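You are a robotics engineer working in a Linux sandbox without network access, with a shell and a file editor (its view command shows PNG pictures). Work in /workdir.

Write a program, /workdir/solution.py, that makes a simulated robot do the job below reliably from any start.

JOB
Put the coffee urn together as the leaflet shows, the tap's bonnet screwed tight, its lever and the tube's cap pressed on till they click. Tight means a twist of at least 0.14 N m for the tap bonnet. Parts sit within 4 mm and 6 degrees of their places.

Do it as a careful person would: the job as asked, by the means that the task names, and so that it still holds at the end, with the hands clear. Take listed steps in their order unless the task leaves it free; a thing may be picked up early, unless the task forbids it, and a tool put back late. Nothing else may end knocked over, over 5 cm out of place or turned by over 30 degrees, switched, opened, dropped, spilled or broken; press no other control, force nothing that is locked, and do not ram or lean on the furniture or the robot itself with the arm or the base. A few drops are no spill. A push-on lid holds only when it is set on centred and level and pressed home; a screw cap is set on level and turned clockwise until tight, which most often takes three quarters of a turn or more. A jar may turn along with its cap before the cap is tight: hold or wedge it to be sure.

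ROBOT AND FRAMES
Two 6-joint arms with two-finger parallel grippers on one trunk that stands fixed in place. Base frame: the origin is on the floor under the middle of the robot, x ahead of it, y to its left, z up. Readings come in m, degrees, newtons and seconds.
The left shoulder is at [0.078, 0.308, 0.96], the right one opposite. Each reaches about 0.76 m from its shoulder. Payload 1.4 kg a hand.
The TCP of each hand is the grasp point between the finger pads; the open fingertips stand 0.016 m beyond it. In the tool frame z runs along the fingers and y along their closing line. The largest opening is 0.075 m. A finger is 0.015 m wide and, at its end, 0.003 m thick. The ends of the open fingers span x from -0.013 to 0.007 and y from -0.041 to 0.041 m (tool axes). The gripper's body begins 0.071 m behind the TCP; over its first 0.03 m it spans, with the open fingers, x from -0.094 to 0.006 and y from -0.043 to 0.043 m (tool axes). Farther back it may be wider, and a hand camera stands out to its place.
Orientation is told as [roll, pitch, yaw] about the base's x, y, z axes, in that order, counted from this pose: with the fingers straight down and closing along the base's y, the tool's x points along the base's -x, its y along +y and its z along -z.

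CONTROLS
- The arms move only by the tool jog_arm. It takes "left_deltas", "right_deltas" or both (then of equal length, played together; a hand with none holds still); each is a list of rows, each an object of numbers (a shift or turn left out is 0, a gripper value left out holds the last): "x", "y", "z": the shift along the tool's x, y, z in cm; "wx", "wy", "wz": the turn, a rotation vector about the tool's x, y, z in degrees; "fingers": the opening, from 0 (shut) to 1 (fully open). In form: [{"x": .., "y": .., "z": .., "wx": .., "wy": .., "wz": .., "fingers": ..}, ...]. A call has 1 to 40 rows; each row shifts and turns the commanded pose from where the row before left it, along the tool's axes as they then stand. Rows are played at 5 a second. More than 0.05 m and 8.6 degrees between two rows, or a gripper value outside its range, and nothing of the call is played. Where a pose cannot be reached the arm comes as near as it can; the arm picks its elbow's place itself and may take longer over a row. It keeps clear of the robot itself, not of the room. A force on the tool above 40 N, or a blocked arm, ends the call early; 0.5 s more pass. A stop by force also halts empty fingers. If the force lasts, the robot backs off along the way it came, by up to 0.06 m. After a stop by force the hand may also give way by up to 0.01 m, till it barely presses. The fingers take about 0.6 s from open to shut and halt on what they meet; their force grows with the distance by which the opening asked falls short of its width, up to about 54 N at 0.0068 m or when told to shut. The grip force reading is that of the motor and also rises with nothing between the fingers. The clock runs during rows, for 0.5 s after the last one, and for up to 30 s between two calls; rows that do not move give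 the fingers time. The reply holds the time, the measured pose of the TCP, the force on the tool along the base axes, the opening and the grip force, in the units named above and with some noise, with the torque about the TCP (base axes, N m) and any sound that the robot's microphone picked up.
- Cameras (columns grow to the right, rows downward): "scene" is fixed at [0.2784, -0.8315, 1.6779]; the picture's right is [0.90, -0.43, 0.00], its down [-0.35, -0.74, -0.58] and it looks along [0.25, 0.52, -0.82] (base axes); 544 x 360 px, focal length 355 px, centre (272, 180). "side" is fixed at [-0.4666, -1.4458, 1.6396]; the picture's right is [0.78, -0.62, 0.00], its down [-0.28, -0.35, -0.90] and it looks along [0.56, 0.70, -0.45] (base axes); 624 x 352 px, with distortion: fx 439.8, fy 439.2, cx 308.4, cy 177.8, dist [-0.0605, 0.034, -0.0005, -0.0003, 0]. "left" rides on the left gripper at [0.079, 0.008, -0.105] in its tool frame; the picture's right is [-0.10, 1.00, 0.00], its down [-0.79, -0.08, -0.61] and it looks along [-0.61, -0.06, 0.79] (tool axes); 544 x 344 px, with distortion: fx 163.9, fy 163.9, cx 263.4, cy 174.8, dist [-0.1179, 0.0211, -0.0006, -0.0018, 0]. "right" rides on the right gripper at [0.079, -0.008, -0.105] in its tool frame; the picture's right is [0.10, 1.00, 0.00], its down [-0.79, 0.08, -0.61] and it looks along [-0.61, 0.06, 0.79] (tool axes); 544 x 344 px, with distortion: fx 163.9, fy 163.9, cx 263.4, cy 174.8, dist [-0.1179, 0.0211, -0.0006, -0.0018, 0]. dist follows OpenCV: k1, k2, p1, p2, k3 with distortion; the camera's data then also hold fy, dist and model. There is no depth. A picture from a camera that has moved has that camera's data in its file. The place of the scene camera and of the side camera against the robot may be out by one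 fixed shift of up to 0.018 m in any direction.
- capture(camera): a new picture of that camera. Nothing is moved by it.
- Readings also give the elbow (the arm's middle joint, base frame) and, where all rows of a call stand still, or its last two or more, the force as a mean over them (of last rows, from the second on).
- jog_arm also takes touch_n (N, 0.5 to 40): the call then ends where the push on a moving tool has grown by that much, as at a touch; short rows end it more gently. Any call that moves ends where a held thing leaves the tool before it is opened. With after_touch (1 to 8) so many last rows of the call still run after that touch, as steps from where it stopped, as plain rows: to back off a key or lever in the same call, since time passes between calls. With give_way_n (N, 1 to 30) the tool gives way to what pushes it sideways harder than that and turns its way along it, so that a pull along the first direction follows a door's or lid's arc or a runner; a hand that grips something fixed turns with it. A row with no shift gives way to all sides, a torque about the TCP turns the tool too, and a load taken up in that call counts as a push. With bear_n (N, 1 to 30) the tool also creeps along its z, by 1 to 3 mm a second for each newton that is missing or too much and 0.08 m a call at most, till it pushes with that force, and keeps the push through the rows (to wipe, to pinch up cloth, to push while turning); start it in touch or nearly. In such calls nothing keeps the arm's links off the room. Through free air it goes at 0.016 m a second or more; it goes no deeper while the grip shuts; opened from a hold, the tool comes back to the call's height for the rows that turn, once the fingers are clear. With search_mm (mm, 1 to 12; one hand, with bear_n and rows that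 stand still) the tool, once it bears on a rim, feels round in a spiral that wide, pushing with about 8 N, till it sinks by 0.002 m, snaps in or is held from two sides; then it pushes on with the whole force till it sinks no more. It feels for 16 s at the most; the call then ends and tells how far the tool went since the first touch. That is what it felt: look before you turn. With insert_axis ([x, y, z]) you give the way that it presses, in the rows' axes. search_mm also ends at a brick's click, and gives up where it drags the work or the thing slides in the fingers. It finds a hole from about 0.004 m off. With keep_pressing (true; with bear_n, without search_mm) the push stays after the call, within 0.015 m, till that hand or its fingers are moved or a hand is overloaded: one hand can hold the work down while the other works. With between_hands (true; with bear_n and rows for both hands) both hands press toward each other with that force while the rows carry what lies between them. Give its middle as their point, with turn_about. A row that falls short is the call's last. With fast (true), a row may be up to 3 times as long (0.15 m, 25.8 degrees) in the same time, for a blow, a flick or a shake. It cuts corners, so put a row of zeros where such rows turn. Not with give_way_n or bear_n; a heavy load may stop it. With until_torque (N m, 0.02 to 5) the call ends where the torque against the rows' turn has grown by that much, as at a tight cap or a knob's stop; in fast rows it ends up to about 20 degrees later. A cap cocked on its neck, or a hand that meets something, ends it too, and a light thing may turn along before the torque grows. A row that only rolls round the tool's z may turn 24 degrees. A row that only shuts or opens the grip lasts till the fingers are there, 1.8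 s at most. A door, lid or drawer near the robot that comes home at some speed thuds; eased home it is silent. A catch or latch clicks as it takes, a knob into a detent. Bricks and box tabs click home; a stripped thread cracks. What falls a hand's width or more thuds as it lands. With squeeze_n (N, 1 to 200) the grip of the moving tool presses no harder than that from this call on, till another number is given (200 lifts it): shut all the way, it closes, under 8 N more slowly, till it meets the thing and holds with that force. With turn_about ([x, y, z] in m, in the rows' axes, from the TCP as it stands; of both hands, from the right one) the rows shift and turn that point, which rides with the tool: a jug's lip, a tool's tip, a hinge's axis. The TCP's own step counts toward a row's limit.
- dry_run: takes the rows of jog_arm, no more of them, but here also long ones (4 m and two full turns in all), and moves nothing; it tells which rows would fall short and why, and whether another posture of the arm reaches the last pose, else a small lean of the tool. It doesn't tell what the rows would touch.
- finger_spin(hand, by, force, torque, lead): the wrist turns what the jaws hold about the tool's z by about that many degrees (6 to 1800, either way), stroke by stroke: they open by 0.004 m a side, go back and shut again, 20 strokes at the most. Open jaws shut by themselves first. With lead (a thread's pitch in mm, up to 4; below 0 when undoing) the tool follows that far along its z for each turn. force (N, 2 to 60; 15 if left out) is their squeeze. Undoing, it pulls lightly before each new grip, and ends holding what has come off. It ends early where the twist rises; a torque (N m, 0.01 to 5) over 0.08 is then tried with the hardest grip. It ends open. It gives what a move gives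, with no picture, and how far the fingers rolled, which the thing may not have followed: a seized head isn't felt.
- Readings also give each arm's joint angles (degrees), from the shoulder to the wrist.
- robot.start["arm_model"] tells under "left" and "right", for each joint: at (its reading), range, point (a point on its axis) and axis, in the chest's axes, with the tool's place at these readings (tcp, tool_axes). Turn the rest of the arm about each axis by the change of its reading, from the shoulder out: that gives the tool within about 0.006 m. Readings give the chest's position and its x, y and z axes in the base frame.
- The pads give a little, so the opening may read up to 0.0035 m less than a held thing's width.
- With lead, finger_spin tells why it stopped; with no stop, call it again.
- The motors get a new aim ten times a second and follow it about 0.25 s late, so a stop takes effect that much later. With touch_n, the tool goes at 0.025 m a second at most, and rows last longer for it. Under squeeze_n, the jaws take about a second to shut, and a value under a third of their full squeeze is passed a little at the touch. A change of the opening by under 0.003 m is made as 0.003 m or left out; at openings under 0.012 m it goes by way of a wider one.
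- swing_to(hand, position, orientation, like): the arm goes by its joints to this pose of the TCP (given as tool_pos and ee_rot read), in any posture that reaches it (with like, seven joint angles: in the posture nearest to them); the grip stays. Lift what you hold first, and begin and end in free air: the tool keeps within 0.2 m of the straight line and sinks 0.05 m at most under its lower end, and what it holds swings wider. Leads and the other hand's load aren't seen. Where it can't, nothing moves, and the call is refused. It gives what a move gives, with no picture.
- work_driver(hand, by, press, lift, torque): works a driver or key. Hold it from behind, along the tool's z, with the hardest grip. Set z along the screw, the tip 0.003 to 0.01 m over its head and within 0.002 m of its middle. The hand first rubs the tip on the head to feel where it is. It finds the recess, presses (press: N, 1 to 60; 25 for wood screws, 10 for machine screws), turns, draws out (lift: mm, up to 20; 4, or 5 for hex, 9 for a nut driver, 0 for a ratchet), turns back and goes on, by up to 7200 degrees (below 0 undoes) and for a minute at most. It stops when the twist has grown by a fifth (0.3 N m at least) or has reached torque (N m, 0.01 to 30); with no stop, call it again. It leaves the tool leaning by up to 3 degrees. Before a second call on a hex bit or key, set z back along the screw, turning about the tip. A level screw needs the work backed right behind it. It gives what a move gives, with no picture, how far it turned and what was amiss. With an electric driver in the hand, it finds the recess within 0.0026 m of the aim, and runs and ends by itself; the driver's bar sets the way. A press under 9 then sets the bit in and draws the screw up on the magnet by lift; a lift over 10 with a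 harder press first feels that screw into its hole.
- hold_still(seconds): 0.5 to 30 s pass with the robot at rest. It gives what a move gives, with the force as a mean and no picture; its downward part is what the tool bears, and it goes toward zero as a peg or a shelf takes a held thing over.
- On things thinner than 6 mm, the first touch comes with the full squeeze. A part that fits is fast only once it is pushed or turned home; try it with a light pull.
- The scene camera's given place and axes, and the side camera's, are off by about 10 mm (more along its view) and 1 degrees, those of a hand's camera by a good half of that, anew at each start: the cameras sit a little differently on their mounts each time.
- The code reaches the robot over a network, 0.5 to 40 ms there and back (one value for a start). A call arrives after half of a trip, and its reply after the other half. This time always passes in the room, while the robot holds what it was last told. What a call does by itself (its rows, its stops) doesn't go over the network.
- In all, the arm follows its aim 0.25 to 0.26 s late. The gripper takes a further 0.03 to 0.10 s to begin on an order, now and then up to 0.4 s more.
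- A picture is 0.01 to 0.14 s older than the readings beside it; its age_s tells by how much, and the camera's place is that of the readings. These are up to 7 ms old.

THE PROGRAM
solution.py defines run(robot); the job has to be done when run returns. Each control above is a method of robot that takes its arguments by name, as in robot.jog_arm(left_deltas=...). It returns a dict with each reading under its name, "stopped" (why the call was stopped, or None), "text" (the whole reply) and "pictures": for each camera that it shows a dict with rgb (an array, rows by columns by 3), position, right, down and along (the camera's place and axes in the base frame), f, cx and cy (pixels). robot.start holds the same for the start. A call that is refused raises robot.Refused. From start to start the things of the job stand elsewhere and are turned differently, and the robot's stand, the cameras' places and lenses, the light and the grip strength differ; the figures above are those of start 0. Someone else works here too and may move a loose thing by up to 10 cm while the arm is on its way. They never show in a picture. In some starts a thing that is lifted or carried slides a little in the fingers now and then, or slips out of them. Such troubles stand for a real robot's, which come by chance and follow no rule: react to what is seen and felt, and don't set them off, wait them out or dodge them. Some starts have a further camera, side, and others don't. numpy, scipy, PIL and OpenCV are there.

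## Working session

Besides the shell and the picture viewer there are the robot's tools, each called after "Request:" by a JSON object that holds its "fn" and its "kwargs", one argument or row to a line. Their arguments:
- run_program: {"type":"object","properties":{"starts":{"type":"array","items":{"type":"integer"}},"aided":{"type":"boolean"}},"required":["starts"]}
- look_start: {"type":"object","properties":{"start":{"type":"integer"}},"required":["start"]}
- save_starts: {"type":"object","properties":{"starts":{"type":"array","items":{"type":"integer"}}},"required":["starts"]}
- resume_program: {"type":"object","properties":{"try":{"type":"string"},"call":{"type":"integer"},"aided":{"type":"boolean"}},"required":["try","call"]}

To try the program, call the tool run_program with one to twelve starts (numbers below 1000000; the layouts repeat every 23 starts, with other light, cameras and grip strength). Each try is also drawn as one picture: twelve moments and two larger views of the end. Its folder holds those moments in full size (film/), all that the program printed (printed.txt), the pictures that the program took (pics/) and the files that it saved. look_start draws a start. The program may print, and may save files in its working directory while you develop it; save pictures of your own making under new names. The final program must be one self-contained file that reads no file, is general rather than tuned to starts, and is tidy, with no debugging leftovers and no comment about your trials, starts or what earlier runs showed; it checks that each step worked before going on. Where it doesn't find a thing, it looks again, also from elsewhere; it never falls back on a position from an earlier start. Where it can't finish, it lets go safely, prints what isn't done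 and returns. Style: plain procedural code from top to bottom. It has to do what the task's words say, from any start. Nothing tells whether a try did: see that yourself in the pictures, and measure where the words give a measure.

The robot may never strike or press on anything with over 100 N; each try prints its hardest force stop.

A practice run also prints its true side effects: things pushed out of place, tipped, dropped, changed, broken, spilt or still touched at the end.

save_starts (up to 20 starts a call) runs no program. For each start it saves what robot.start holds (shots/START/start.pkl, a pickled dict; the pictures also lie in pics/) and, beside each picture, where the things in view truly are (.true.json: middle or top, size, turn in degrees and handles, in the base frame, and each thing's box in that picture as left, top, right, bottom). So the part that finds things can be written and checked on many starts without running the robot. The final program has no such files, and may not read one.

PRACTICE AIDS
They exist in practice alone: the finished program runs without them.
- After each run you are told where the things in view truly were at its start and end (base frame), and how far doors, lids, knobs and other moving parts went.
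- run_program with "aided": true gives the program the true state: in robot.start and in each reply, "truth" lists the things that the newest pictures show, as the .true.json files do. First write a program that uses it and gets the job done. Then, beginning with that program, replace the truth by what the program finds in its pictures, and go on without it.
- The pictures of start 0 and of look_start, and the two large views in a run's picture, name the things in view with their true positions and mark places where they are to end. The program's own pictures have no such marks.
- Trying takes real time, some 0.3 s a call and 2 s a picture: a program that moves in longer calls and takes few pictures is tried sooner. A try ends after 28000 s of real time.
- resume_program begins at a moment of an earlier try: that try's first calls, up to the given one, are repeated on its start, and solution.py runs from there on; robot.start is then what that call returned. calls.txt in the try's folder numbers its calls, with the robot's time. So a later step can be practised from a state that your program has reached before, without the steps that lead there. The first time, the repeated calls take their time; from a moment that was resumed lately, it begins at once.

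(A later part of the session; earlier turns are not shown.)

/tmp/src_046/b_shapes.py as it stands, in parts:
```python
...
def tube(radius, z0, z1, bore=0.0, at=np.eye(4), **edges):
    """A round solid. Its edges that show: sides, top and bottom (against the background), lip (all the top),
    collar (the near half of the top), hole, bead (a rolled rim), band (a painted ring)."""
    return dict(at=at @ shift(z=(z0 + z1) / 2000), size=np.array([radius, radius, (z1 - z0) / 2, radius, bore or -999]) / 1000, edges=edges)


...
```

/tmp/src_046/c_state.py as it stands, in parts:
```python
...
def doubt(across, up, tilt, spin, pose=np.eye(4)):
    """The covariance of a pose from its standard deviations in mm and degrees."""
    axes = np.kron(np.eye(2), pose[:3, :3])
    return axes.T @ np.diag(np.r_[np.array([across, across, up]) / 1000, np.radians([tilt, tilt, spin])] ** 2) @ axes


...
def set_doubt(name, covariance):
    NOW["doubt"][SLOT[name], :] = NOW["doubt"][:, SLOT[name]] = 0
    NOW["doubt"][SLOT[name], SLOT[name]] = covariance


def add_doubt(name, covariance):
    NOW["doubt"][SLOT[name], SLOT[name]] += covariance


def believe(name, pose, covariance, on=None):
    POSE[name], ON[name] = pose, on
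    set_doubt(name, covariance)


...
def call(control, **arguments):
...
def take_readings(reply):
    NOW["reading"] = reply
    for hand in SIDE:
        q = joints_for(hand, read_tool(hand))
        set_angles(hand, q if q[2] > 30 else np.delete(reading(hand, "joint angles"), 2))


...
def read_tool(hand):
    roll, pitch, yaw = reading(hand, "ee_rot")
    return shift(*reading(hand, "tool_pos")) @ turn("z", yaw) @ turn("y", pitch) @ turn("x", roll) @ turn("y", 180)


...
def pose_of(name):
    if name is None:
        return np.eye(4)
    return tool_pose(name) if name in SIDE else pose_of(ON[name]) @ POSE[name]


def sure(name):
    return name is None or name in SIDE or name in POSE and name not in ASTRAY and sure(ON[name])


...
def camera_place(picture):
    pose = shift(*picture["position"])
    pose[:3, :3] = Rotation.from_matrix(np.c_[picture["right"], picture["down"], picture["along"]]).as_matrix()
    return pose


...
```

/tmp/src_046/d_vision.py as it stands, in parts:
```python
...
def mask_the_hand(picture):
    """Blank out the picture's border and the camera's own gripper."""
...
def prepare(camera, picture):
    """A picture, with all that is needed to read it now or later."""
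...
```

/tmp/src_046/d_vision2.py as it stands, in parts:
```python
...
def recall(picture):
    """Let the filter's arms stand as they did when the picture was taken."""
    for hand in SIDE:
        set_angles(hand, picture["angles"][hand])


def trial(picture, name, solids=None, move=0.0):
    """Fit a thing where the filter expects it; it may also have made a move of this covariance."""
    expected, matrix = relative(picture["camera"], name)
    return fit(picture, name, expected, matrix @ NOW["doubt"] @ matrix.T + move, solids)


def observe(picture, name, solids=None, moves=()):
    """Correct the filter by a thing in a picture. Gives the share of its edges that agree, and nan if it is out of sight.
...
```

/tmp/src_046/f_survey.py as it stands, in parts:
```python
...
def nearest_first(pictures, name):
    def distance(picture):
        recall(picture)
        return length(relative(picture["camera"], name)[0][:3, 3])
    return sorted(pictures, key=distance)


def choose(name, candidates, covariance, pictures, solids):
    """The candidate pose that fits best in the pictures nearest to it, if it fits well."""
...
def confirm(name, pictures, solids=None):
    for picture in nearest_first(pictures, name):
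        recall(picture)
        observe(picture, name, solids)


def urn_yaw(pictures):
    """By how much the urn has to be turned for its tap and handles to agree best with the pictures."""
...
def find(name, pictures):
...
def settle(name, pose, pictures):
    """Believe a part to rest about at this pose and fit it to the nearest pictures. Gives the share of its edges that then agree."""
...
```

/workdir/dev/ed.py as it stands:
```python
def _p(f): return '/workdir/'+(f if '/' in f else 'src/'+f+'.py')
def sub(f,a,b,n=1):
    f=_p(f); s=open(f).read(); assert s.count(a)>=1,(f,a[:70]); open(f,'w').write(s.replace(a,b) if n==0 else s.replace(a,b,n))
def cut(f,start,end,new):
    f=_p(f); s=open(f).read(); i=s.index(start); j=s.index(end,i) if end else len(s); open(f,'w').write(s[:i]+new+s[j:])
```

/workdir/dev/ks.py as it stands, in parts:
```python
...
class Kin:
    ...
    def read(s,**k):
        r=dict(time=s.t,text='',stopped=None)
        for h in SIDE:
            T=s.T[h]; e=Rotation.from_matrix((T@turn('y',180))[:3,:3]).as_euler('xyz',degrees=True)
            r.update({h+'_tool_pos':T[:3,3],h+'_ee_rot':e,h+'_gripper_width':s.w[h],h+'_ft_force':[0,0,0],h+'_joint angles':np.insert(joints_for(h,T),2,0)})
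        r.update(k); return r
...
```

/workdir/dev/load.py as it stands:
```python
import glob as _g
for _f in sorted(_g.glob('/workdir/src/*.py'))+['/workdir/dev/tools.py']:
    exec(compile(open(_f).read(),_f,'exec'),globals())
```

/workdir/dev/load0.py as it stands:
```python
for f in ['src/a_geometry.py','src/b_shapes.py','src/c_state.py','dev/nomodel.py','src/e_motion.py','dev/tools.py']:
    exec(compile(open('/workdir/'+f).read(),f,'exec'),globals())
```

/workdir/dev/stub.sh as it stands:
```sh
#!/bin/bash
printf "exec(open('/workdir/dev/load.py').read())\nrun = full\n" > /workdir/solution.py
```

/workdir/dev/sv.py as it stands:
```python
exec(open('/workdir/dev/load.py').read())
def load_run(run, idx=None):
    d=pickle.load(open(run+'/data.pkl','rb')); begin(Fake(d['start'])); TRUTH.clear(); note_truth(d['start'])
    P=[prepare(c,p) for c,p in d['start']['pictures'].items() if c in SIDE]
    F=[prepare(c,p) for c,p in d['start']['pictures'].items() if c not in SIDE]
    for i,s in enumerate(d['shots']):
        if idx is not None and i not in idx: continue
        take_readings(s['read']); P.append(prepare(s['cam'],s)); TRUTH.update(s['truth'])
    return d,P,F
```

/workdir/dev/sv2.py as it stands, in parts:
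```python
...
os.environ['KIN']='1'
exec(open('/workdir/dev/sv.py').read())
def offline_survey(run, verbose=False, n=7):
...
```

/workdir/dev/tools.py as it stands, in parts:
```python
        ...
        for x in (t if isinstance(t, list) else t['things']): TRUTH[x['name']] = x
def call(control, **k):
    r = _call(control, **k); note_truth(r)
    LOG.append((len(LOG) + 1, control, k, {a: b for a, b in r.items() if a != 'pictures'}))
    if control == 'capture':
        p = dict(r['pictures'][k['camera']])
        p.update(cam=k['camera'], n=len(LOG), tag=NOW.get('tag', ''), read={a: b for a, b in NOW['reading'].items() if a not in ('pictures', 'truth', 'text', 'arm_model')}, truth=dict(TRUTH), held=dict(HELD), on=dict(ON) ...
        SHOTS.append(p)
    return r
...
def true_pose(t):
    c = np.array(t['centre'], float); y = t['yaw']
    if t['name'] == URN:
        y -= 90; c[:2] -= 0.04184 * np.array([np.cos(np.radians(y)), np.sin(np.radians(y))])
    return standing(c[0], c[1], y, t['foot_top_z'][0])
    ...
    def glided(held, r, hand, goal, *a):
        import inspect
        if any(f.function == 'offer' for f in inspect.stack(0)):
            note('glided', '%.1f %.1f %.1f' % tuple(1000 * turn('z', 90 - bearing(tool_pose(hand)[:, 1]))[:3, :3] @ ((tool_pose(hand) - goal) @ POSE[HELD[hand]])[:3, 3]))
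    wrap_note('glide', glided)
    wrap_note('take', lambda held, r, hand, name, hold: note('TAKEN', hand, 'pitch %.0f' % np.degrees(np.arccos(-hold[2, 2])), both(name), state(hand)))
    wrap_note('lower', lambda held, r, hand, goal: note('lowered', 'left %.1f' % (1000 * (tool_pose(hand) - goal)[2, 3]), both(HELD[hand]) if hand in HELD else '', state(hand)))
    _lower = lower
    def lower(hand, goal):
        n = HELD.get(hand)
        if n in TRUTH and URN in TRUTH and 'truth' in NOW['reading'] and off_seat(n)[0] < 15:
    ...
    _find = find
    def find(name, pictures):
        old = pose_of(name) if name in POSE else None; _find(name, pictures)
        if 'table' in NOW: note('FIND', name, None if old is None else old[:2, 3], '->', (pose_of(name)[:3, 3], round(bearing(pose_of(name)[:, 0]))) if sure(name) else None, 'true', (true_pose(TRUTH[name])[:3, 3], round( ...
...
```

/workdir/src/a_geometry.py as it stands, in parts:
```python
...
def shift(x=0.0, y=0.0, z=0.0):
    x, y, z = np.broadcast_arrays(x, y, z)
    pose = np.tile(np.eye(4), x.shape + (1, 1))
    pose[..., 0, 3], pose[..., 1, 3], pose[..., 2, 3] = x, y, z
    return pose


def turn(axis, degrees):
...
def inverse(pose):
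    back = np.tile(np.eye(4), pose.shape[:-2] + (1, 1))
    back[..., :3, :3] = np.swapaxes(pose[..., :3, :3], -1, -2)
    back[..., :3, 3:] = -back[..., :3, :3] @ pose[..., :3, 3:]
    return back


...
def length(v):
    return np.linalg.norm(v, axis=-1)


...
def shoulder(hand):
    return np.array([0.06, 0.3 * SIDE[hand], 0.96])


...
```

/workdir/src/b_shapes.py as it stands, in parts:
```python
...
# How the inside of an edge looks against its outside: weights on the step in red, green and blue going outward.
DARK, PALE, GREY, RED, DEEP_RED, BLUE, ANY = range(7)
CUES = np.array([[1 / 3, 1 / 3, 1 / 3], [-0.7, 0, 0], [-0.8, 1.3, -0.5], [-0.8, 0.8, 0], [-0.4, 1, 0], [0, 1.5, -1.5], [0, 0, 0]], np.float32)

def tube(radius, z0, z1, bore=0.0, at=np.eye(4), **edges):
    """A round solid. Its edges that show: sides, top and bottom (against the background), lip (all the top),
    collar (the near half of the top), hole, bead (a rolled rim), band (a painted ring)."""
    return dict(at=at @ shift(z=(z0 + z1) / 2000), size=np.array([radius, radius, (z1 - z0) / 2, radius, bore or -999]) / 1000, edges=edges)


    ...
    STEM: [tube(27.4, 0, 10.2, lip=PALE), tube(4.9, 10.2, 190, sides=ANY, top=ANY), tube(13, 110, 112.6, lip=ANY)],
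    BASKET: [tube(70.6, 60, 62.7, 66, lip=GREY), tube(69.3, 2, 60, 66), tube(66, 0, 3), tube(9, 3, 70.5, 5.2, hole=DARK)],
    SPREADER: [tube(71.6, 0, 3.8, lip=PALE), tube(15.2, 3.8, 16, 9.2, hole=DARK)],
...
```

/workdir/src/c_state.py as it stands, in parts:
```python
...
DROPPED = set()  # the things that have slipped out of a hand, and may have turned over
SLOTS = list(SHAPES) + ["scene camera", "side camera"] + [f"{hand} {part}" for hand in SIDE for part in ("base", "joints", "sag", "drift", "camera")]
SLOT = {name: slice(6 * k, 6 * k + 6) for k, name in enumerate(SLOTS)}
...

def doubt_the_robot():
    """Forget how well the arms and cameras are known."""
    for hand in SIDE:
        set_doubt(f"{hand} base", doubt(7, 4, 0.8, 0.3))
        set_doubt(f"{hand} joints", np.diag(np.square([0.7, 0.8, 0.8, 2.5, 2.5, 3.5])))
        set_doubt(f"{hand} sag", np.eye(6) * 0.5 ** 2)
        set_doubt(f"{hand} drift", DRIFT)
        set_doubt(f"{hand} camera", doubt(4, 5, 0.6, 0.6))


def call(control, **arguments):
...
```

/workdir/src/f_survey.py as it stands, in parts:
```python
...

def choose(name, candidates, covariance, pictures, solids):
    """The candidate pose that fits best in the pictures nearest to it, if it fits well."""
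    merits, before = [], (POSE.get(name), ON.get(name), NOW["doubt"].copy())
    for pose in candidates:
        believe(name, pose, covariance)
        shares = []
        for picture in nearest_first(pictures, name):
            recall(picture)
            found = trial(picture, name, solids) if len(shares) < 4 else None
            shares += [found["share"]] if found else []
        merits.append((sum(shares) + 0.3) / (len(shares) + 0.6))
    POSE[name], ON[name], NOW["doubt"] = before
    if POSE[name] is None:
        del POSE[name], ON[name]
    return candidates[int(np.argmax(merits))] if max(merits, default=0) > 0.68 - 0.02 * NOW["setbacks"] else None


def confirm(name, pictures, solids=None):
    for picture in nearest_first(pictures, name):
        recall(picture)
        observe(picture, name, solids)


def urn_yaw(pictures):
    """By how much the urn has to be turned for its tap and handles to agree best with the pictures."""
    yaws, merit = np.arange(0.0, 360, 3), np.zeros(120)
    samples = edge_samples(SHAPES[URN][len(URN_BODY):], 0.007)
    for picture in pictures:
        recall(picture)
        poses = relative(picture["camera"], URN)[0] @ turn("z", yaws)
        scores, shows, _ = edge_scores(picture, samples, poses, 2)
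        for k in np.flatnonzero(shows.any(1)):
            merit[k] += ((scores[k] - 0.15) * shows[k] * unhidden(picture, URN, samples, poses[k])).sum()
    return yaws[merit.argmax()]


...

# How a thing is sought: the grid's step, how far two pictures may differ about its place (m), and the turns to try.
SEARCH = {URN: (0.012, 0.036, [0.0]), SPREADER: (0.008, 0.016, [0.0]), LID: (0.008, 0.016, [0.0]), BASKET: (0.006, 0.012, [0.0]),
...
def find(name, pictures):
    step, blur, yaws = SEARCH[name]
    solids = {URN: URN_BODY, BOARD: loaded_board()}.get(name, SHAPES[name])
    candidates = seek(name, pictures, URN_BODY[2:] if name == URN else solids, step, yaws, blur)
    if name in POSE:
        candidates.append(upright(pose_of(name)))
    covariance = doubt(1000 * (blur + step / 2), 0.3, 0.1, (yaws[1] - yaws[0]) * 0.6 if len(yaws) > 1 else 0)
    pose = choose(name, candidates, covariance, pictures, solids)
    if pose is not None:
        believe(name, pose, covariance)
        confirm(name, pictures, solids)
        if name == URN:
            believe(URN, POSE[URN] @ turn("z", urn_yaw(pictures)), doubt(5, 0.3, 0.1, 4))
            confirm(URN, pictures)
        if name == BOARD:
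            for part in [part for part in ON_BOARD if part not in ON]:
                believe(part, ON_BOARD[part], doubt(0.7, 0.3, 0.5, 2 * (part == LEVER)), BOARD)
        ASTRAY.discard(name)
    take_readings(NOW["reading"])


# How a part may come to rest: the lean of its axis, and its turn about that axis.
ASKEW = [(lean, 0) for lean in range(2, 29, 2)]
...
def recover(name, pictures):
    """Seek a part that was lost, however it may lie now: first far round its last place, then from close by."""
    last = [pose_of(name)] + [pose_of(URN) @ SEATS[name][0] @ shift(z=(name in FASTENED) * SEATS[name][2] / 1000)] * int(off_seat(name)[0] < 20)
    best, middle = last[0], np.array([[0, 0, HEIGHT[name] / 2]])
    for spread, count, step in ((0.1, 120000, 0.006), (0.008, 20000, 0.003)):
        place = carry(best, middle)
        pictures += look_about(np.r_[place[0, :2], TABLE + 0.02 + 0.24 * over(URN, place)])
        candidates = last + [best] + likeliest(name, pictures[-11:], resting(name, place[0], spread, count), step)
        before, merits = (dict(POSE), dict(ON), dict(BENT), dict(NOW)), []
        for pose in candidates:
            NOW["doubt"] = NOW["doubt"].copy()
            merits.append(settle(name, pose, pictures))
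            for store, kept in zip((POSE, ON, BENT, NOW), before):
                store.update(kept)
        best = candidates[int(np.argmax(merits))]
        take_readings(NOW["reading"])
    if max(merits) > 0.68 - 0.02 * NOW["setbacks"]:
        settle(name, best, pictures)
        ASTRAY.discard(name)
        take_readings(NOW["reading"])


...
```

```bash
cd /workdir && cat > /tmp/e.py <<'EOF'
exec(open('/workdir/dev/ed.py').read())
sub('b_shapes','DARK, PALE, GREY, RED, DEEP_RED, BLUE, ANY = range(7)','DARK, PALE, GREY, GREEN, RED, DEEP_RED, BLUE, ANY = range(8)')
cut('b_shapes','CUES = ','\n\n\ndef tube','CUES = np.float32([[1 / 3] * 3, [-0.7, 0, 0], [-0.8, 1.3, -0.5], [0.8, -1.3, 0.5], [-0.8, 0.8, 0], [-0.4, 1, 0], [0, 1.5, -1.5], [0, 0, 0]])')
sub('b_shapes','tube(70.6, 60, 62.7, 66, lip=GREY)','tube(70.6, 60, 62.7, 66, collar=GREEN, top=ANY)')
cut('c_state','def doubt_the_robot','def call(','''def doubt_the_arm(hand):
    """Know nothing of this arm's errors."""
    POSE[f"{hand} base"], POSE[f"{hand} drift"] = shift(*shoulder(hand)), np.eye(4)
    BENT[f"{hand} joints"], BENT[f"{hand} sag"] = np.zeros(6), np.zeros(6)
    set_doubt(f"{hand} base", doubt(7, 4, 0.8, 0.3))
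    set_doubt(f"{hand} joints", np.diag(np.square([0.7, 0.8, 0.8, 2.5, 2.5, 3.5])))
    set_doubt(f"{hand} sag", np.eye(6) * 0.5 ** 2)
    set_doubt(f"{hand} drift", DRIFT)


''')
cut('c_state','''    for hand in SIDE:
        POSE[f"{hand} base"], POSE''',None,'''    for hand in SIDE:
        doubt_the_arm(hand)
    take_readings(robot.start)
    pictures = robot.start["pictures"]
    for hand in SIDE:
        believe(f"{hand} camera", inverse(read_tool(hand)) @ camera_place(pictures[hand]), doubt(4, 5, 0.6, 0.6), hand)
    believe("scene camera", camera_place(pictures["scene"]), doubt(13, 18, 1, 1))
''')
sub('c_state','["scene camera", "side camera"]','["scene camera"]')
cut('f_survey','def confirm(','def urn_yaw','''def confirm(names, pictures, solids=None):
    """Correct the filter by these things, taking the clearest views first. Gives for each camera the shares of the edges that agree."""
    def clearness(view):
        recall(view[0])
        found = trial(*view, solids)
        return (found["share"] - SEEN) * np.sqrt(found["count"]) if found else -np.inf

    shares = {picture["camera"]: [] for picture in pictures}
    for picture, name in sorted([(picture, name) for picture in pictures for name in names], key=clearness, reverse=True):
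        recall(picture)
        shares[picture["camera"]].append(observe(picture, name, solids))
    return shares


def realign(hand, pictures):
    """Learn an arm's errors anew from the things on the table."""
    names = [name for name in SEARCH if sure(name) and ON[name] is None]
    doubt_the_arm(hand)
    for name in names:
        add_doubt(name, doubt(3, 0, 0, 0, POSE[name]))
    confirm(names, [picture for picture in pictures if ON[picture["camera"]] == hand])


''')
cut('f_survey','''        believe(name, pose, covariance)
        confirm(name, pictures, solids)''','''    take_readings(NOW["reading"])


# How a part may''','''        believe(name, pose, covariance)
        shares = confirm([name], pictures, solids)
        if name == URN:
            believe(URN, POSE[URN] @ turn("z", urn_yaw(pictures)), doubt(5, 0.3, 0.1, 4))
            shares = confirm([URN], pictures)
        if name == BOARD:
            for part in [part for part in ON_BOARD if part not in ON]:
                believe(part, ON_BOARD[part], doubt(0.7, 0.3, 0.5, 2 * (part == LEVER)), BOARD)
        ASTRAY.discard(name)
        for hand in SIDE if name in (URN, SPREADER, LID, BOARD) else ():
            own = np.array(shares[f"{hand} camera"])
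            if (own < ABSENT).sum() >= max(2, (own >= SEEN).sum()):
                realign(hand, pictures)
''')
sub('dev/sv.py',"F=[prepare(c,p) for c,p in d['start']['pictures'].items() if c not in SIDE]","F=[]")
EOF
python3 /tmp/e.py; cat > dev/sv3.py <<'EOF'
# offline first round of the survey on recorded runs: python3 dev/sv3.py seed runs...
import sys, os
os.environ['KIN']='1'
exec(open('/workdir/dev/sv.py').read())
_re=realign
def realign(h,p): out.append('REALIGN '+h[0]); _re(h,p)
_ch=choose
for run in sys.argv[2:]:
    run=os.path.dirname(run) if run.endswith('pkl') else run
    try: d,P,F=load_run(run, range(7))
    except Exception as e: continue
    if d['start']['time']>0 or len(P)<9 or P[8]['camera']!='scene camera' or not TRUTH: continue
    for s in d['shots'][:7][::-1]: TRUTH.update(s['truth'])
    RANDOM=np.random.default_rng(int(sys.argv[1])); t0=time.time()
    P[:2]=[[p for p in P[:2] if p['camera']==h+' camera'][0] for h in SIDE]
    NOW.update({"urn is near": False, "setbacks": 0}); take_readings(d['start'])
    for p,h in zip(P[:2],SIDE): observe(p,h)
    for p in P: mask_the_hand(p)
    ASTRAY.update(SEARCH); out=[]
    for name in SEARCH: find(name,P)
    E={n:1000*(pose_of(n)[:2,3]-true_pose(TRUTH[n])[:2,3]) for n in SEARCH if sure(n) and n in TRUTH}
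    m=np.median(list(E.values()),0); worst=max(E,key=lambda n:length(E[n]-m)); sh={}; bk=[]
    for p in P:
        recall(p)
        for n in E:
            f=trial(p,n)
            if f: sh.setdefault(p['camera'][0],[]).append(f['share'])
            if f and n==BASKET: bk.append(f['share'])
    print(run[-11:],[n.split()[-1] for n in ASTRAY],out,'worst',worst.split()[-1],'%.0f'%length(E[worst]-m),' '.join('%s%.2f'%(k,np.mean(v)) for k,v in sh.items()),'basket %.2f'%np.mean(bk or [0]),'%.0fs'%(time.time()-t0),flush=True)
EOF
export OMP_NUM_THREADS=1 OPENBLAS_NUM_THREADS=1; (python3 dev/sv3.py 1 runs/046*/data.pkl runs/045*/data.pkl runs/043*/data.pkl > /tmp/s1.txt 2>&1 &) ; python3 dev/sv3.py 1 runs/044*/data.pkl runs/041*/data.pkl > /tmp/s2.txt 2>&1; cat /tmp/s1.txt /tmp/s2.txt
```

```text
/046_start0 [] [] worst plate 5 l0.95 r0.93 s0.97 basket 0.89 36s
/046_start1 ['stem'] [] worst basket 2 l0.95 r0.93 s0.97 basket 0.86 32s
046_start13 [] [] worst plate 3 l0.97 r0.87 s0.94 basket 0.93 33s
046_start14 [] [] worst basket 1 l0.92 r0.91 s0.95 basket 0.77 38s
/046_start3 [] [] worst board 3 l0.94 r0.95 s0.95 basket 0.88 35s
/046_start5 [] [] worst bonnet 2 l0.93 r0.95 s0.97 basket 0.91 34s
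045_start18 [] [] worst stem 2 l0.92 r0.94 s0.93 basket 0.83 34s
/045_start8 [] [] worst plate 2 l0.94 r0.94 s0.97 basket 0.91 35s
044_start10 [] [] worst plate 3 l0.95 r0.95 s0.95 basket 0.92 36s
044_start11 [] [] worst basket 3 l0.94 r0.95 s0.95 basket 0.86 33s
044_start12 [] [] worst lid 2 l0.95 r0.95 s0.97 basket 0.93 34s
044_start22 ['urn'] [] worst lid 4 l0.97 r0.96 s0.97 basket 0.92 33s
/044_start4 [] [] worst bonnet 7 l0.96 r0.90 s0.96 basket 0.88 36s
/044_start6 [] [] worst plate 2 l0.94 r0.95 s0.96 basket 0.90 35s
/044_start7 [] [] worst lid 5 l0.91 r0.93 s0.96 basket 0.86 35s
/044_start8 [] [] worst plate 2 l0.93 r0.94 s0.97 basket 0.89 35s
```

```bash
cd /workdir && python3 - <<'EOF'
s=open('dev/sv3.py').read()
s=s.replace("_ch=choose\n",'''import inspect
_src=open('/workdir/src/f_survey.py').read(); _src=_src[_src.index('def choose'):_src.index('def confirm')]
exec(_src.replace("    return candidates[","    jot(name, candidates, merits)\\n    return candidates["))
def jot(name,c,m):
    if name not in TRUTH: out.append('%s %s'%(name.split()[-1][:3],'/'.join('%.0f'%(100*x) for x in sorted(m)[::-1][:2]))); return
    ok=[length(p[:2,3]-true_pose(TRUTH[name])[:2,3])<(0.09 if name==URN else 0.04) for p in c]
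    out.append('%s %.0f/%.0f'%(name.split()[-1][:3],100*max([x for x,o in zip(m,ok) if o],default=0),100*max([x for x,o in zip(m,ok) if not o],default=0)))
''').replace("ASTRAY],out,","ASTRAY],' '.join(out),")
open('dev/sv3.py','w').write(s)
EOF
export OMP_NUM_THREADS=1 OPENBLAS_NUM_THREADS=1; (python3 dev/sv3.py 2 runs/046*/data.pkl runs/045*/data.pkl runs/03[3-7]*/data.pkl > /tmp/s1.txt 2>&1 &) ; python3 dev/sv3.py 2 runs/044*/data.pkl runs/04[01]*/data.pkl runs/03[89]*/data.pkl > /tmp/s2.txt 2>&1; cat /tmp/s1.txt /tmp/s2.txt
```

```text
/046_start0 [] urn 75/0 pla 93/0 lid 92/92 bas 82/0 lea 93 boa 87/0 ste 83/0 cap 93/72 bon 93/46 worst plate 4 l0.95 r0.93 s0.97 basket 0.89 56s
/046_start1 ['stem'] urn 79/0 pla 90/0 lid 93/0 bas 89/0 lea 92/91 boa 81/0 ste 68/0 cap 90/72 bon 93/58 worst basket 3 l0.95 r0.93 s0.98 basket 0.87 54s
046_start13 [] urn 85/0 pla 93/0 lid 92/0 bas 88/0 lea 91 boa 70/0 ste 83/0 cap 93/51 bon 92/51 worst plate 3 l0.97 r0.86 s0.94 basket 0.93 52s
046_start14 ['basket'] urn 82/44 pla 91/0 lid 93/0 bas 67/0 lea 93 boa 84/0 ste 75/0 cap 93/62 bon 93/76 worst plate 2 l0.94 r0.93 s0.94 basket 0.00 53s
/046_start3 [] urn 81/0 pla 92/0 lid 93/0 bas 86/0 lea 92/92 boa 85/0 ste 70/0 cap 93/52 bon 93/0 worst board 3 l0.94 r0.95 s0.96 basket 0.88 47s
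/046_start5 [] urn 70/51 pla 91/0 lid 93/0 bas 89/0 lea 91/79 boa 82/0 ste 81/0 cap 93/71 bon 93/0 worst bonnet 2 l0.93 r0.95 s0.97 basket 0.92 54s
045_start18 [] urn 81/0 pla 91/0 lid 93/0 bas 87/0 lea 85/76 boa 84/0 ste 78/0 cap 93/68 bon 93/0 worst /043_start8 [] [] worst plate 2 l0.94 r0./045_start8 [] urn 83/0 pla 91/0 lid 93/0 bas 85/0 lea 93/83 boa 85/0 ste 82/0 cap 90/60 bon 93/53 worst plate 2 l0.94 r0.95 s0.98 basket 0.91 51s
044_start10 [] urn 71/0 pla 90/0 lid 93/0 bas 91/0 lea 92/92 boa 83/0 ste 85/0 cap 93/58 bon 93/59 worst lid 2 l0.94 r0.95 s0.95 basket 0.92 50s
044_start11 [] urn 76/0 pla 91/0 lid 92/0 bas 85/0 lea 89/87 boa 80/0 ste 87/0 cap 92/61 bon 93/0 worst plate 3 l0.95 r0.95 s0.94 basket 0.86 51s
044_start12 [] urn 82/0 pla 90/0 lid 93/0 bas 88/0 lea 93 boa 87/0 ste 80/0 cap 93/61 bon 93/64 worst lid 2 l0.95 r0.95 s0.97 basket 0.94 48s
044_start22 [] urn 71/0 pla 91/0 lid 93/0 bas 88/0 lea 92/84 boa 85/0 ste 74/0 cap 93/0 bon 93/63 worst plate 2 l0.95 r0.95 s0.98 basket 0.92 54s
/044_start4 [] urn 79/0 pla 92/0 lid 93/0 bas 77/0 lea 92/90 boa 87/0 ste 76/0 cap 93/62 bon 92/0 worst bonnet 6 l0.96 r0.90 s0.95 basket 0.89 60s
/044_start6 [] urn 84/0 pla 91/0 lid 93/0 bas 88/0 lea 93/90 boa 84/0 ste 85/0 cap 93/60 bon 93/74 worst plate 2 l0.94 r0.95 s0.95 basket 0.90 55s
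/044_start7 [] urn 82/0 pla 92/0 lid 91/0 bas 80/0 lea 93/93 boa 86/0 ste 76/0 cap 93/67 bon 93/67 worst lid 5 l0.91 r0.94 s0.96 basket 0.86 59s
/044_start8 [] urn 79/0 pla 92/0 lid 93/0 bas 85/0 lea 93/93 boa 83/39 ste 82/0 cap 92/60 bon 93/43 worst lid 2 l0.93 r0.94 s0.98 basket 0.89 48s
```

```bash
cd /workdir && pkill -f sv3.py; cat > /tmp/e.py <<'EOF'
exec(open('/workdir/dev/ed.py').read())
cut('f_survey','# How a thing is sought:','def find(','''# How a thing is sought: the grid's step, how far two pictures may differ about its place (m), the turns to try,
# and the share of its edges that must agree.
SEARCH = {URN: (0.012, 0.036, [0.0], 0.6), SPREADER: (0.008, 0.016, [0.0], 0.7), LID: (0.008, 0.016, [0.0], 0.7), BASKET: (0.006, 0.012, [0.0], 0.62),
          LEAFLET: (0.025, 0.0, np.arange(-150.0, 20, 7), 0.68), BOARD: (0.014, 0.014, np.arange(0.0, 360, 10), 0.6),
          STEM: (0.006, 0.006, [0.0], 0.6), CAP: (0.005, 0.005, [0.0], 0.78), BONNET: (0.005, 0.005, [0.0], 0.78)}


''')
sub('f_survey','step, blur, yaws = SEARCH[name]','step, blur, yaws, enough = SEARCH[name]')
sub('f_survey','''    pose = choose(name, candidates, covariance, pictures, solids)
    if pose is not None:
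        believe(name, pose, covariance)
''','''    merits = [agreement(name, pose, covariance, pictures, solids) for pose in candidates]
    if max(merits, default=0) > enough - 0.02 * NOW["setbacks"]:
        believe(name, candidates[int(np.argmax(merits))], covariance)
''')
cut('f_survey','def choose(','def confirm(','''def agreement(name, pose, covariance, pictures, solids):
    """How well the thing would agree with the nearest pictures if it stood about at this pose."""
    kept, shares = keep_beliefs(), []
    believe(name, pose, covariance)
    for picture in nearest_first(pictures, name):
        recall(picture)
        found = trial(picture, name, solids) if len(shares) < 4 else None
        shares += [found["share"]] if found else []
    restore_beliefs(kept)
    return (sum(shares) + 0.3) / (len(shares) + 0.6)


''')
sub('f_survey','''        before, merits = (dict(POSE), dict(ON), dict(BENT), dict(NOW)), []
        for pose in candidates:
            NOW["doubt"] = NOW["doubt"].copy()
            merits.append(settle(name, pose, pictures))
            for store, kept in zip((POSE, ON, BENT, NOW), before):
                store.update(kept)
''','''        merits = []
        for pose in candidates:
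            kept = keep_beliefs()
            merits.append(settle(name, pose, pictures))
            restore_beliefs(kept)
''')
sub('c_state','''def doubt_the_arm(hand):''','''def keep_beliefs():
    return dict(POSE), dict(ON), dict(BENT), dict(NOW, doubt=NOW["doubt"].copy())


def restore_beliefs(kept):
    for store, content in zip((POSE, ON, BENT, NOW), kept):
        store.clear()
        store.update(content)


def doubt_the_arm(hand):''')
s=open('/workdir/dev/sv3.py').read(); i=s.index('import inspect'); j=s.index('for run in sys.argv[2:]')
open('/workdir/dev/sv3.py','w').write(s[:i]+'''if os.environ.get('POISON'):
    _confirm=confirm
    def confirm(names,pictures,solids=None):
        if not out:
            out.append('P'); h=os.environ['POISON']; BENT[h+' joints']=BENT[h+' joints']+RANDOM.normal(0,[.5,.5,.5,2.5,2.5,3])
            for k in ('base','joints','sag'): NOW['doubt'][SLOT[h+' '+k],SLOT[h+' '+k]]*=0.01
        return _confirm(names,pictures,solids)
'''+s[j:])
EOF
python3 /tmp/e.py; export OMP_NUM_THREADS=1 OPENBLAS_NUM_THREADS=1; (POISON=left python3 dev/sv3.py 3 runs/046*/data.pkl > /tmp/s1.txt 2>&1 &) ; POISON=right python3 dev/sv3.py 3 runs/044*/data.pkl > /tmp/s2.txt 2>&1; cat /tmp/s1.txt /tmp/s2.txt; cat dev/ks.sh
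```

```text
/046_start0 [] P worst plate 8 l0.95 r0.93 s0.97 basket 0.89 37s
/046_start1 [] P REALIGN l worst lid 5 l0.94 r0.90 s0.96 basket 0.89 35s
046_start13 [] P REALIGN l worst lid 1 l0.97 r0.86 s0.94 basket 0.93 33s
046_start14 [] P worst plate 8 l0.92 r0.92 s0.94 basket 0.81 34s
/046_start3 [] P worst lid 10 l0.94 r0.95 s0.95 basket 0.88 34s
/046_start5 [] P worst board 2 l0.93 r0.95 s0.96 basket 0.93 33s
044_start10 [] P REALIGN r worst plate 3 l0.95 r0.95 s0.95 basket 0.93 38s
044_start11 [] P worst lid 8 l0.94 r0.94 s0.94 basket 0.86 35s
044_start12 [] P worst bonnet 6 l0.95 r0.94 s0.98 basket 0.91 33s
044_start22 [] P REALIGN r worst plate 2 l0.95 r0.95 s0.98 basket 0.92 35s
/044_start4 [] P worst bonnet 7 l0.96 r0.90 s0.96 basket 0.87 34s
/044_start6 [] P REALIGN r worst lid 3 l0.94 r0.95 s0.96 basket 0.90 33s
/044_start7 [] P worst plate 9 l0.91 r0.93 s0.96 basket 0.84 31s
/044_start8 [] P REALIGN r worst urn 2 l0.94 r0.94 s0.98 basket 0.89 33s
#!/bin/bash
export OMP_NUM_THREADS=1 OPENBLAS_NUM_THREADS=1
cd /workdir
timeout 560 python3 dev/ks.py "range($1,$2,2)" > /tmp/k0.txt 2>&1 &
timeout 560 python3 dev/ks.py "range($1+1,$2,2)" > /tmp/k1.txt 2>&1
wait; cat /tmp/k0.txt /tmp/k1.txt
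```

```bash
cd /workdir && dev/ks.sh 0 23 | cut -c1-200
```

```text
Traceback (most recent call last):
  File "/workdir/dev/ks.py", line 66, in <module>
    begin=_begin; robot=setup(s,s>=23); t0=time.time(); begin=lambda r:None
                        ~~~~~^^^^^^^^^
  File "/workdir/dev/ks.py", line 56, in setup
    robot=Kin(); begin(robot); EV.clear(); TR.clear()
                 ~~~~~^^^^^^^
  File "/workdir/src/c_state.py", line 219, in begin
    believe(f"{hand} camera", inverse(read_tool(hand)) @ camera_place(pictures[hand]), doubt(4, 5, 0.6, 0.6), hand)
                                                                      ~~~~~~~~^^^^^^
KeyError: 'left'
Traceback (most recent call last):
  File "/workdir/dev/ks.py", line 66, in <module>
    begin=_begin; robot=setup(s,s>=23); t0=time.time(); begin=lambda r:None
                        ~~~~~^^^^^^^^^
  File "/workdir/dev/ks.py", line 56, in setup
    robot=Kin(); begin(robot); EV.clear(); TR.clear()
                 ~~~~~^^^^^^^
  File "/workdir/src/c_state.py", line 219, in begin
    believe(f"{hand} camera", inverse(read_tool(hand)) @ camera_place(pictures[hand]), doubt(4, 5, 0.6, 0.6), hand)
                                                                      ~~~~~~~~^^^^^^
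KeyError: 'left'
```

```bash
cd /workdir && grep -n "pictures\|camera" dev/ks.py | cut -c1-220
```

```text
9:        s.T={h:links(h,station(h,45))[3] for h in SIDE}; s.w={h:0.03 for h in SIDE}; s.t=0; s.start=dict(s.read(),pictures={}); s.turned=0
60:    for h in SIDE: POSE[h+' camera']=shift(*CAM0[h][:3,3]); POSE[h+' camera'][:3,:3]=Rotation.from_matrix(CAM0[h][:3,:3]).as_matrix(); ON[h+' camera']=h
```

```bash
cd /workdir && sed -i "s/s.start=dict(s.read(),pictures={})/s.start=dict(s.read(),pictures={c:dict(position=[0,0,0],right=[1,0,0],down=[0,1,0],along=[0,0,1]) for c in ('left','right','scene')})/" dev/ks.py && dev/ks.sh 0 23 | cut -c1-200
```

```text
The urn is put together.
0 ok 521s sim 14s cpu R:stem25 (down 0.48 -0.42) R:urn70 (tap 0.58 -0.12 176) R:urn30 (tap 0.53 -0.10 166) L:plun35 L:spri30 L:bonn35 ..........L:leve52 R:tube50 R:cap30 R:stem30 R:bask45 R:plat35 L:l
The urn is put together.
2 ok 549s sim 14s cpu L:cap20 (down 0.54 0.28) R:urn70 (tap 0.58 0.05 -150) R:urn40 (tap 0.48 -0.00 -163) L:plun30 L:spri30 L:bonn30 ..............L:leve35 R:tube50 L:cap45 R:stem30 R:bask45 R:plat35 
The urn is put together.
4 ok 577s sim 14s cpu R:cap15 (down 0.50 -0.24) R:urn69 (handle 0.61 0.12 27) L:urn28 (handle 0.56 0.11 71) L:urn45 (handle 0.56 0.09 92) L:urn70 (handle 0.49 0.08 88) L:plun30 L:spri30 L:bonn30 .....
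The urn is put together.
6 ok 541s sim 11s cpu R:urn48 (handle 0.64 -0.11 104) L:urn50 (tap 0.60 -0.01 111) R:urn80 (handle 0.55 -0.01 103) L:plun30 L:spri30 L:bonn50 .............L:leve50 L:tube52 R:cap45 R:stem45 R:bask50 R
The urn is put together.
8 ok 486s sim 9s cpu L:urn48 (handle 0.54 0.02 119) L:plun30 L:spri30 L:bonn40 ...............L:leve35 L:tube50 L:cap40 R:stem45 R:bask55 R:plat45 L:lid50
The urn is put together.
10 ok 556s sim 14s cpu R:urn40 (tap 0.61 -0.09 170) L:plun35 L:spri30 L:bonn35 ...........L:leve52 R:tube52 R:cap40 R:stem45 R:bask50 R:plat45 R:urn44 (handle 0.58 -0.19 169) R:urn69 (handle 0.53 -0.1
The urn is put together.
12 ok 538s sim 13s cpu R:stem80 (down 0.66 -0.38) R:urn60 (tap 0.65 0.08 -135) R:urn60 (tap 0.54 0.00 -148) L:plun30 L:spri30 L:bonn30 ............L:leve52 R:tube57 R:cap35 R:stem45 R:bask50 R:plat45 
The urn is put together.
14 ok 606s sim 18s cpu L:bonn15 (down 0.58 0.32) L:cap20 (down 0.58 0.42) R:stem30 (down 0.58 -0.44) L:urn45 (handle 0.65 0.17 -86) R:urn60 (tap 0.54 -0.02 -145) R:urn40 (tap 0.50 -0.01 -174) L:plun30
The urn is put together.
16 ok 483s sim 9s cpu R:urn60 (tap 0.56 -0.02 155) L:plun30 L:spri30 L:bonn30 .............L:leve50 R:tube52 R:cap30 R:stem50 R:bask52 R:plat45 L:lid55
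The urn is put together.
18 ok 480s sim 9s cpu R:urn60 (tap 0.51 0.05 177) L:plun35 L:spri30 L:bonn30 ..........L:leve52 R:tube52 R:cap45 R:stem45 R:bask50 L:plat40 L:lid45
The urn is put together.
20 ok 512s sim 11s cpu R:urn57 (handle 0.62 0.04 -124) R:urn70 (tap 0.54 -0.03 -146) L:plun30 L:spri30 R:bonn30 ...........L:leve50 R:tube55 R:cap35 R:stem40 R:bask45 R:plat40 L:lid52
The urn is put together.
22 ok 512s sim 8s cpu R:urn70 (tap 0.54 -0.07 177) L:plun35 L:spri30 R:bonn30 ...........L:leve52 R:tube50 R:cap30 R:stem35 R:bask45 R:plat35 L:lid50 (drawn True) L:lid50 (drawn True) L:lid63
The urn is put together.
1 ok 522s sim 8s cpu R:bonn15 (down 0.48 -0.18) R:urn45 (handle 0.53 0.01 75) L:plun35 L:spri35 L:bonn45 ....................L:leve50 L:tube50 L:cap40 R:stem40 R:bask50 R:plat40 L:lid45
The urn is put together.
3 ok 471s sim 8s cpu R:urn60 (tap 0.55 -0.02 -172) L:plun30 L:spri30 R:bonn30 ..........L:leve52 R:tube52 R:cap45 R:stem40 R:bask50 R:plat40 L:lid52
The urn is put together.
5 ok 471s sim 7s cpu R:urn69 (handle 0.57 0.08 100) L:plun30 L:spri30 L:bonn30 ...........L:leve35 L:tube50 L:cap30 L:stem45 L:bask50 R:plat52 L:lid50
The urn is put together.
7 ok 488s sim 9s cpu R:urn70 (tap 0.53 -0.01 -172) L:plun30 L:spri30 L:bonn35 ..........L:leve52 R:tube63 R:cap35 R:stem40 R:bask50 R:plat40 L:lid50
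The urn is put together.
9 ok 510s sim 11s cpu R:urn50 (tap 0.62 0.04 -155) R:urn20 (tap 0.52 0.02 -170) L:plun30 L:spri30 R:bonn40 ..........L:leve52 R:tube52 R:cap30 L:stem45 R:bask50 R:plat40 L:lid45
The urn is put together.
11 ok 498s sim 11s cpu R:bonn35 (down 0.52 -0.34) R:urn30 (tap 0.54 -0.06 157) L:plun30 L:spri30 R:bonn30 ............L:leve52 R:tube50 R:cap30 R:stem35 R:bask45 R:plat40 L:lid63
The urn is put together.
13 ok 499s sim 5s cpu L:urn71 (handle 0.53 0.46 115) L:plun20 L:spri35 L:bonn45 ..............L:leve0 (down 0.16 0.70) L:leve30 L:tube40 L:cap30 L:stem30 L:bask40 L:plat50 L:lid40
The urn is put together.
15 ok 587s sim 15s cpu R:bonn25 (down 0.50 -0.40) R:cap30 (down 0.56 -0.26) L:urn75 (handle 0.62 -0.06 57) R:urn71 (handle 0.59 -0.11 109) L:urn40 (tap 0.55 -0.06 134) L:plun30 L:spri30 R:bonn45 .....
The urn is put together.
17 ok 536s sim 10s cpu R:cap10 (down 0.50 -0.24) L:urn69 (handle 0.59 -0.06 49) L:urn75 (handle 0.53 -0.06 82) L:plun30 L:spri30 L:bonn45 .............L:leve35 L:tube52 R:cap35 R:stem35 R:bask45 R:pla
The urn is put together.
19 ok 578s sim 22s cpu R:stem25 (down 0.50 -0.30) L:urn57 (handle 0.64 -0.05 91) L:urn45 (handle 0.56 -0.05 89) L:plun30 L:spri30 R:urn44 (handle 0.56 -0.08 114) L:urn50 (tap 0.53 -0.07 139) L:bonn40 
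The urn is put together.
21 ok 481s sim 8s cpu R:urn30 (tap 0.54 -0.07 166) L:plun30 L:spri30 L:bonn45 ..............L:leve45 R:tube50 R:cap45 R:stem35 R:bask45 R:plat35 L:lid55
```

```bash
cd /workdir && dev/stub.sh && cat solution.py
```

```text
exec(open('/workdir/dev/load.py').read())
run = full
```

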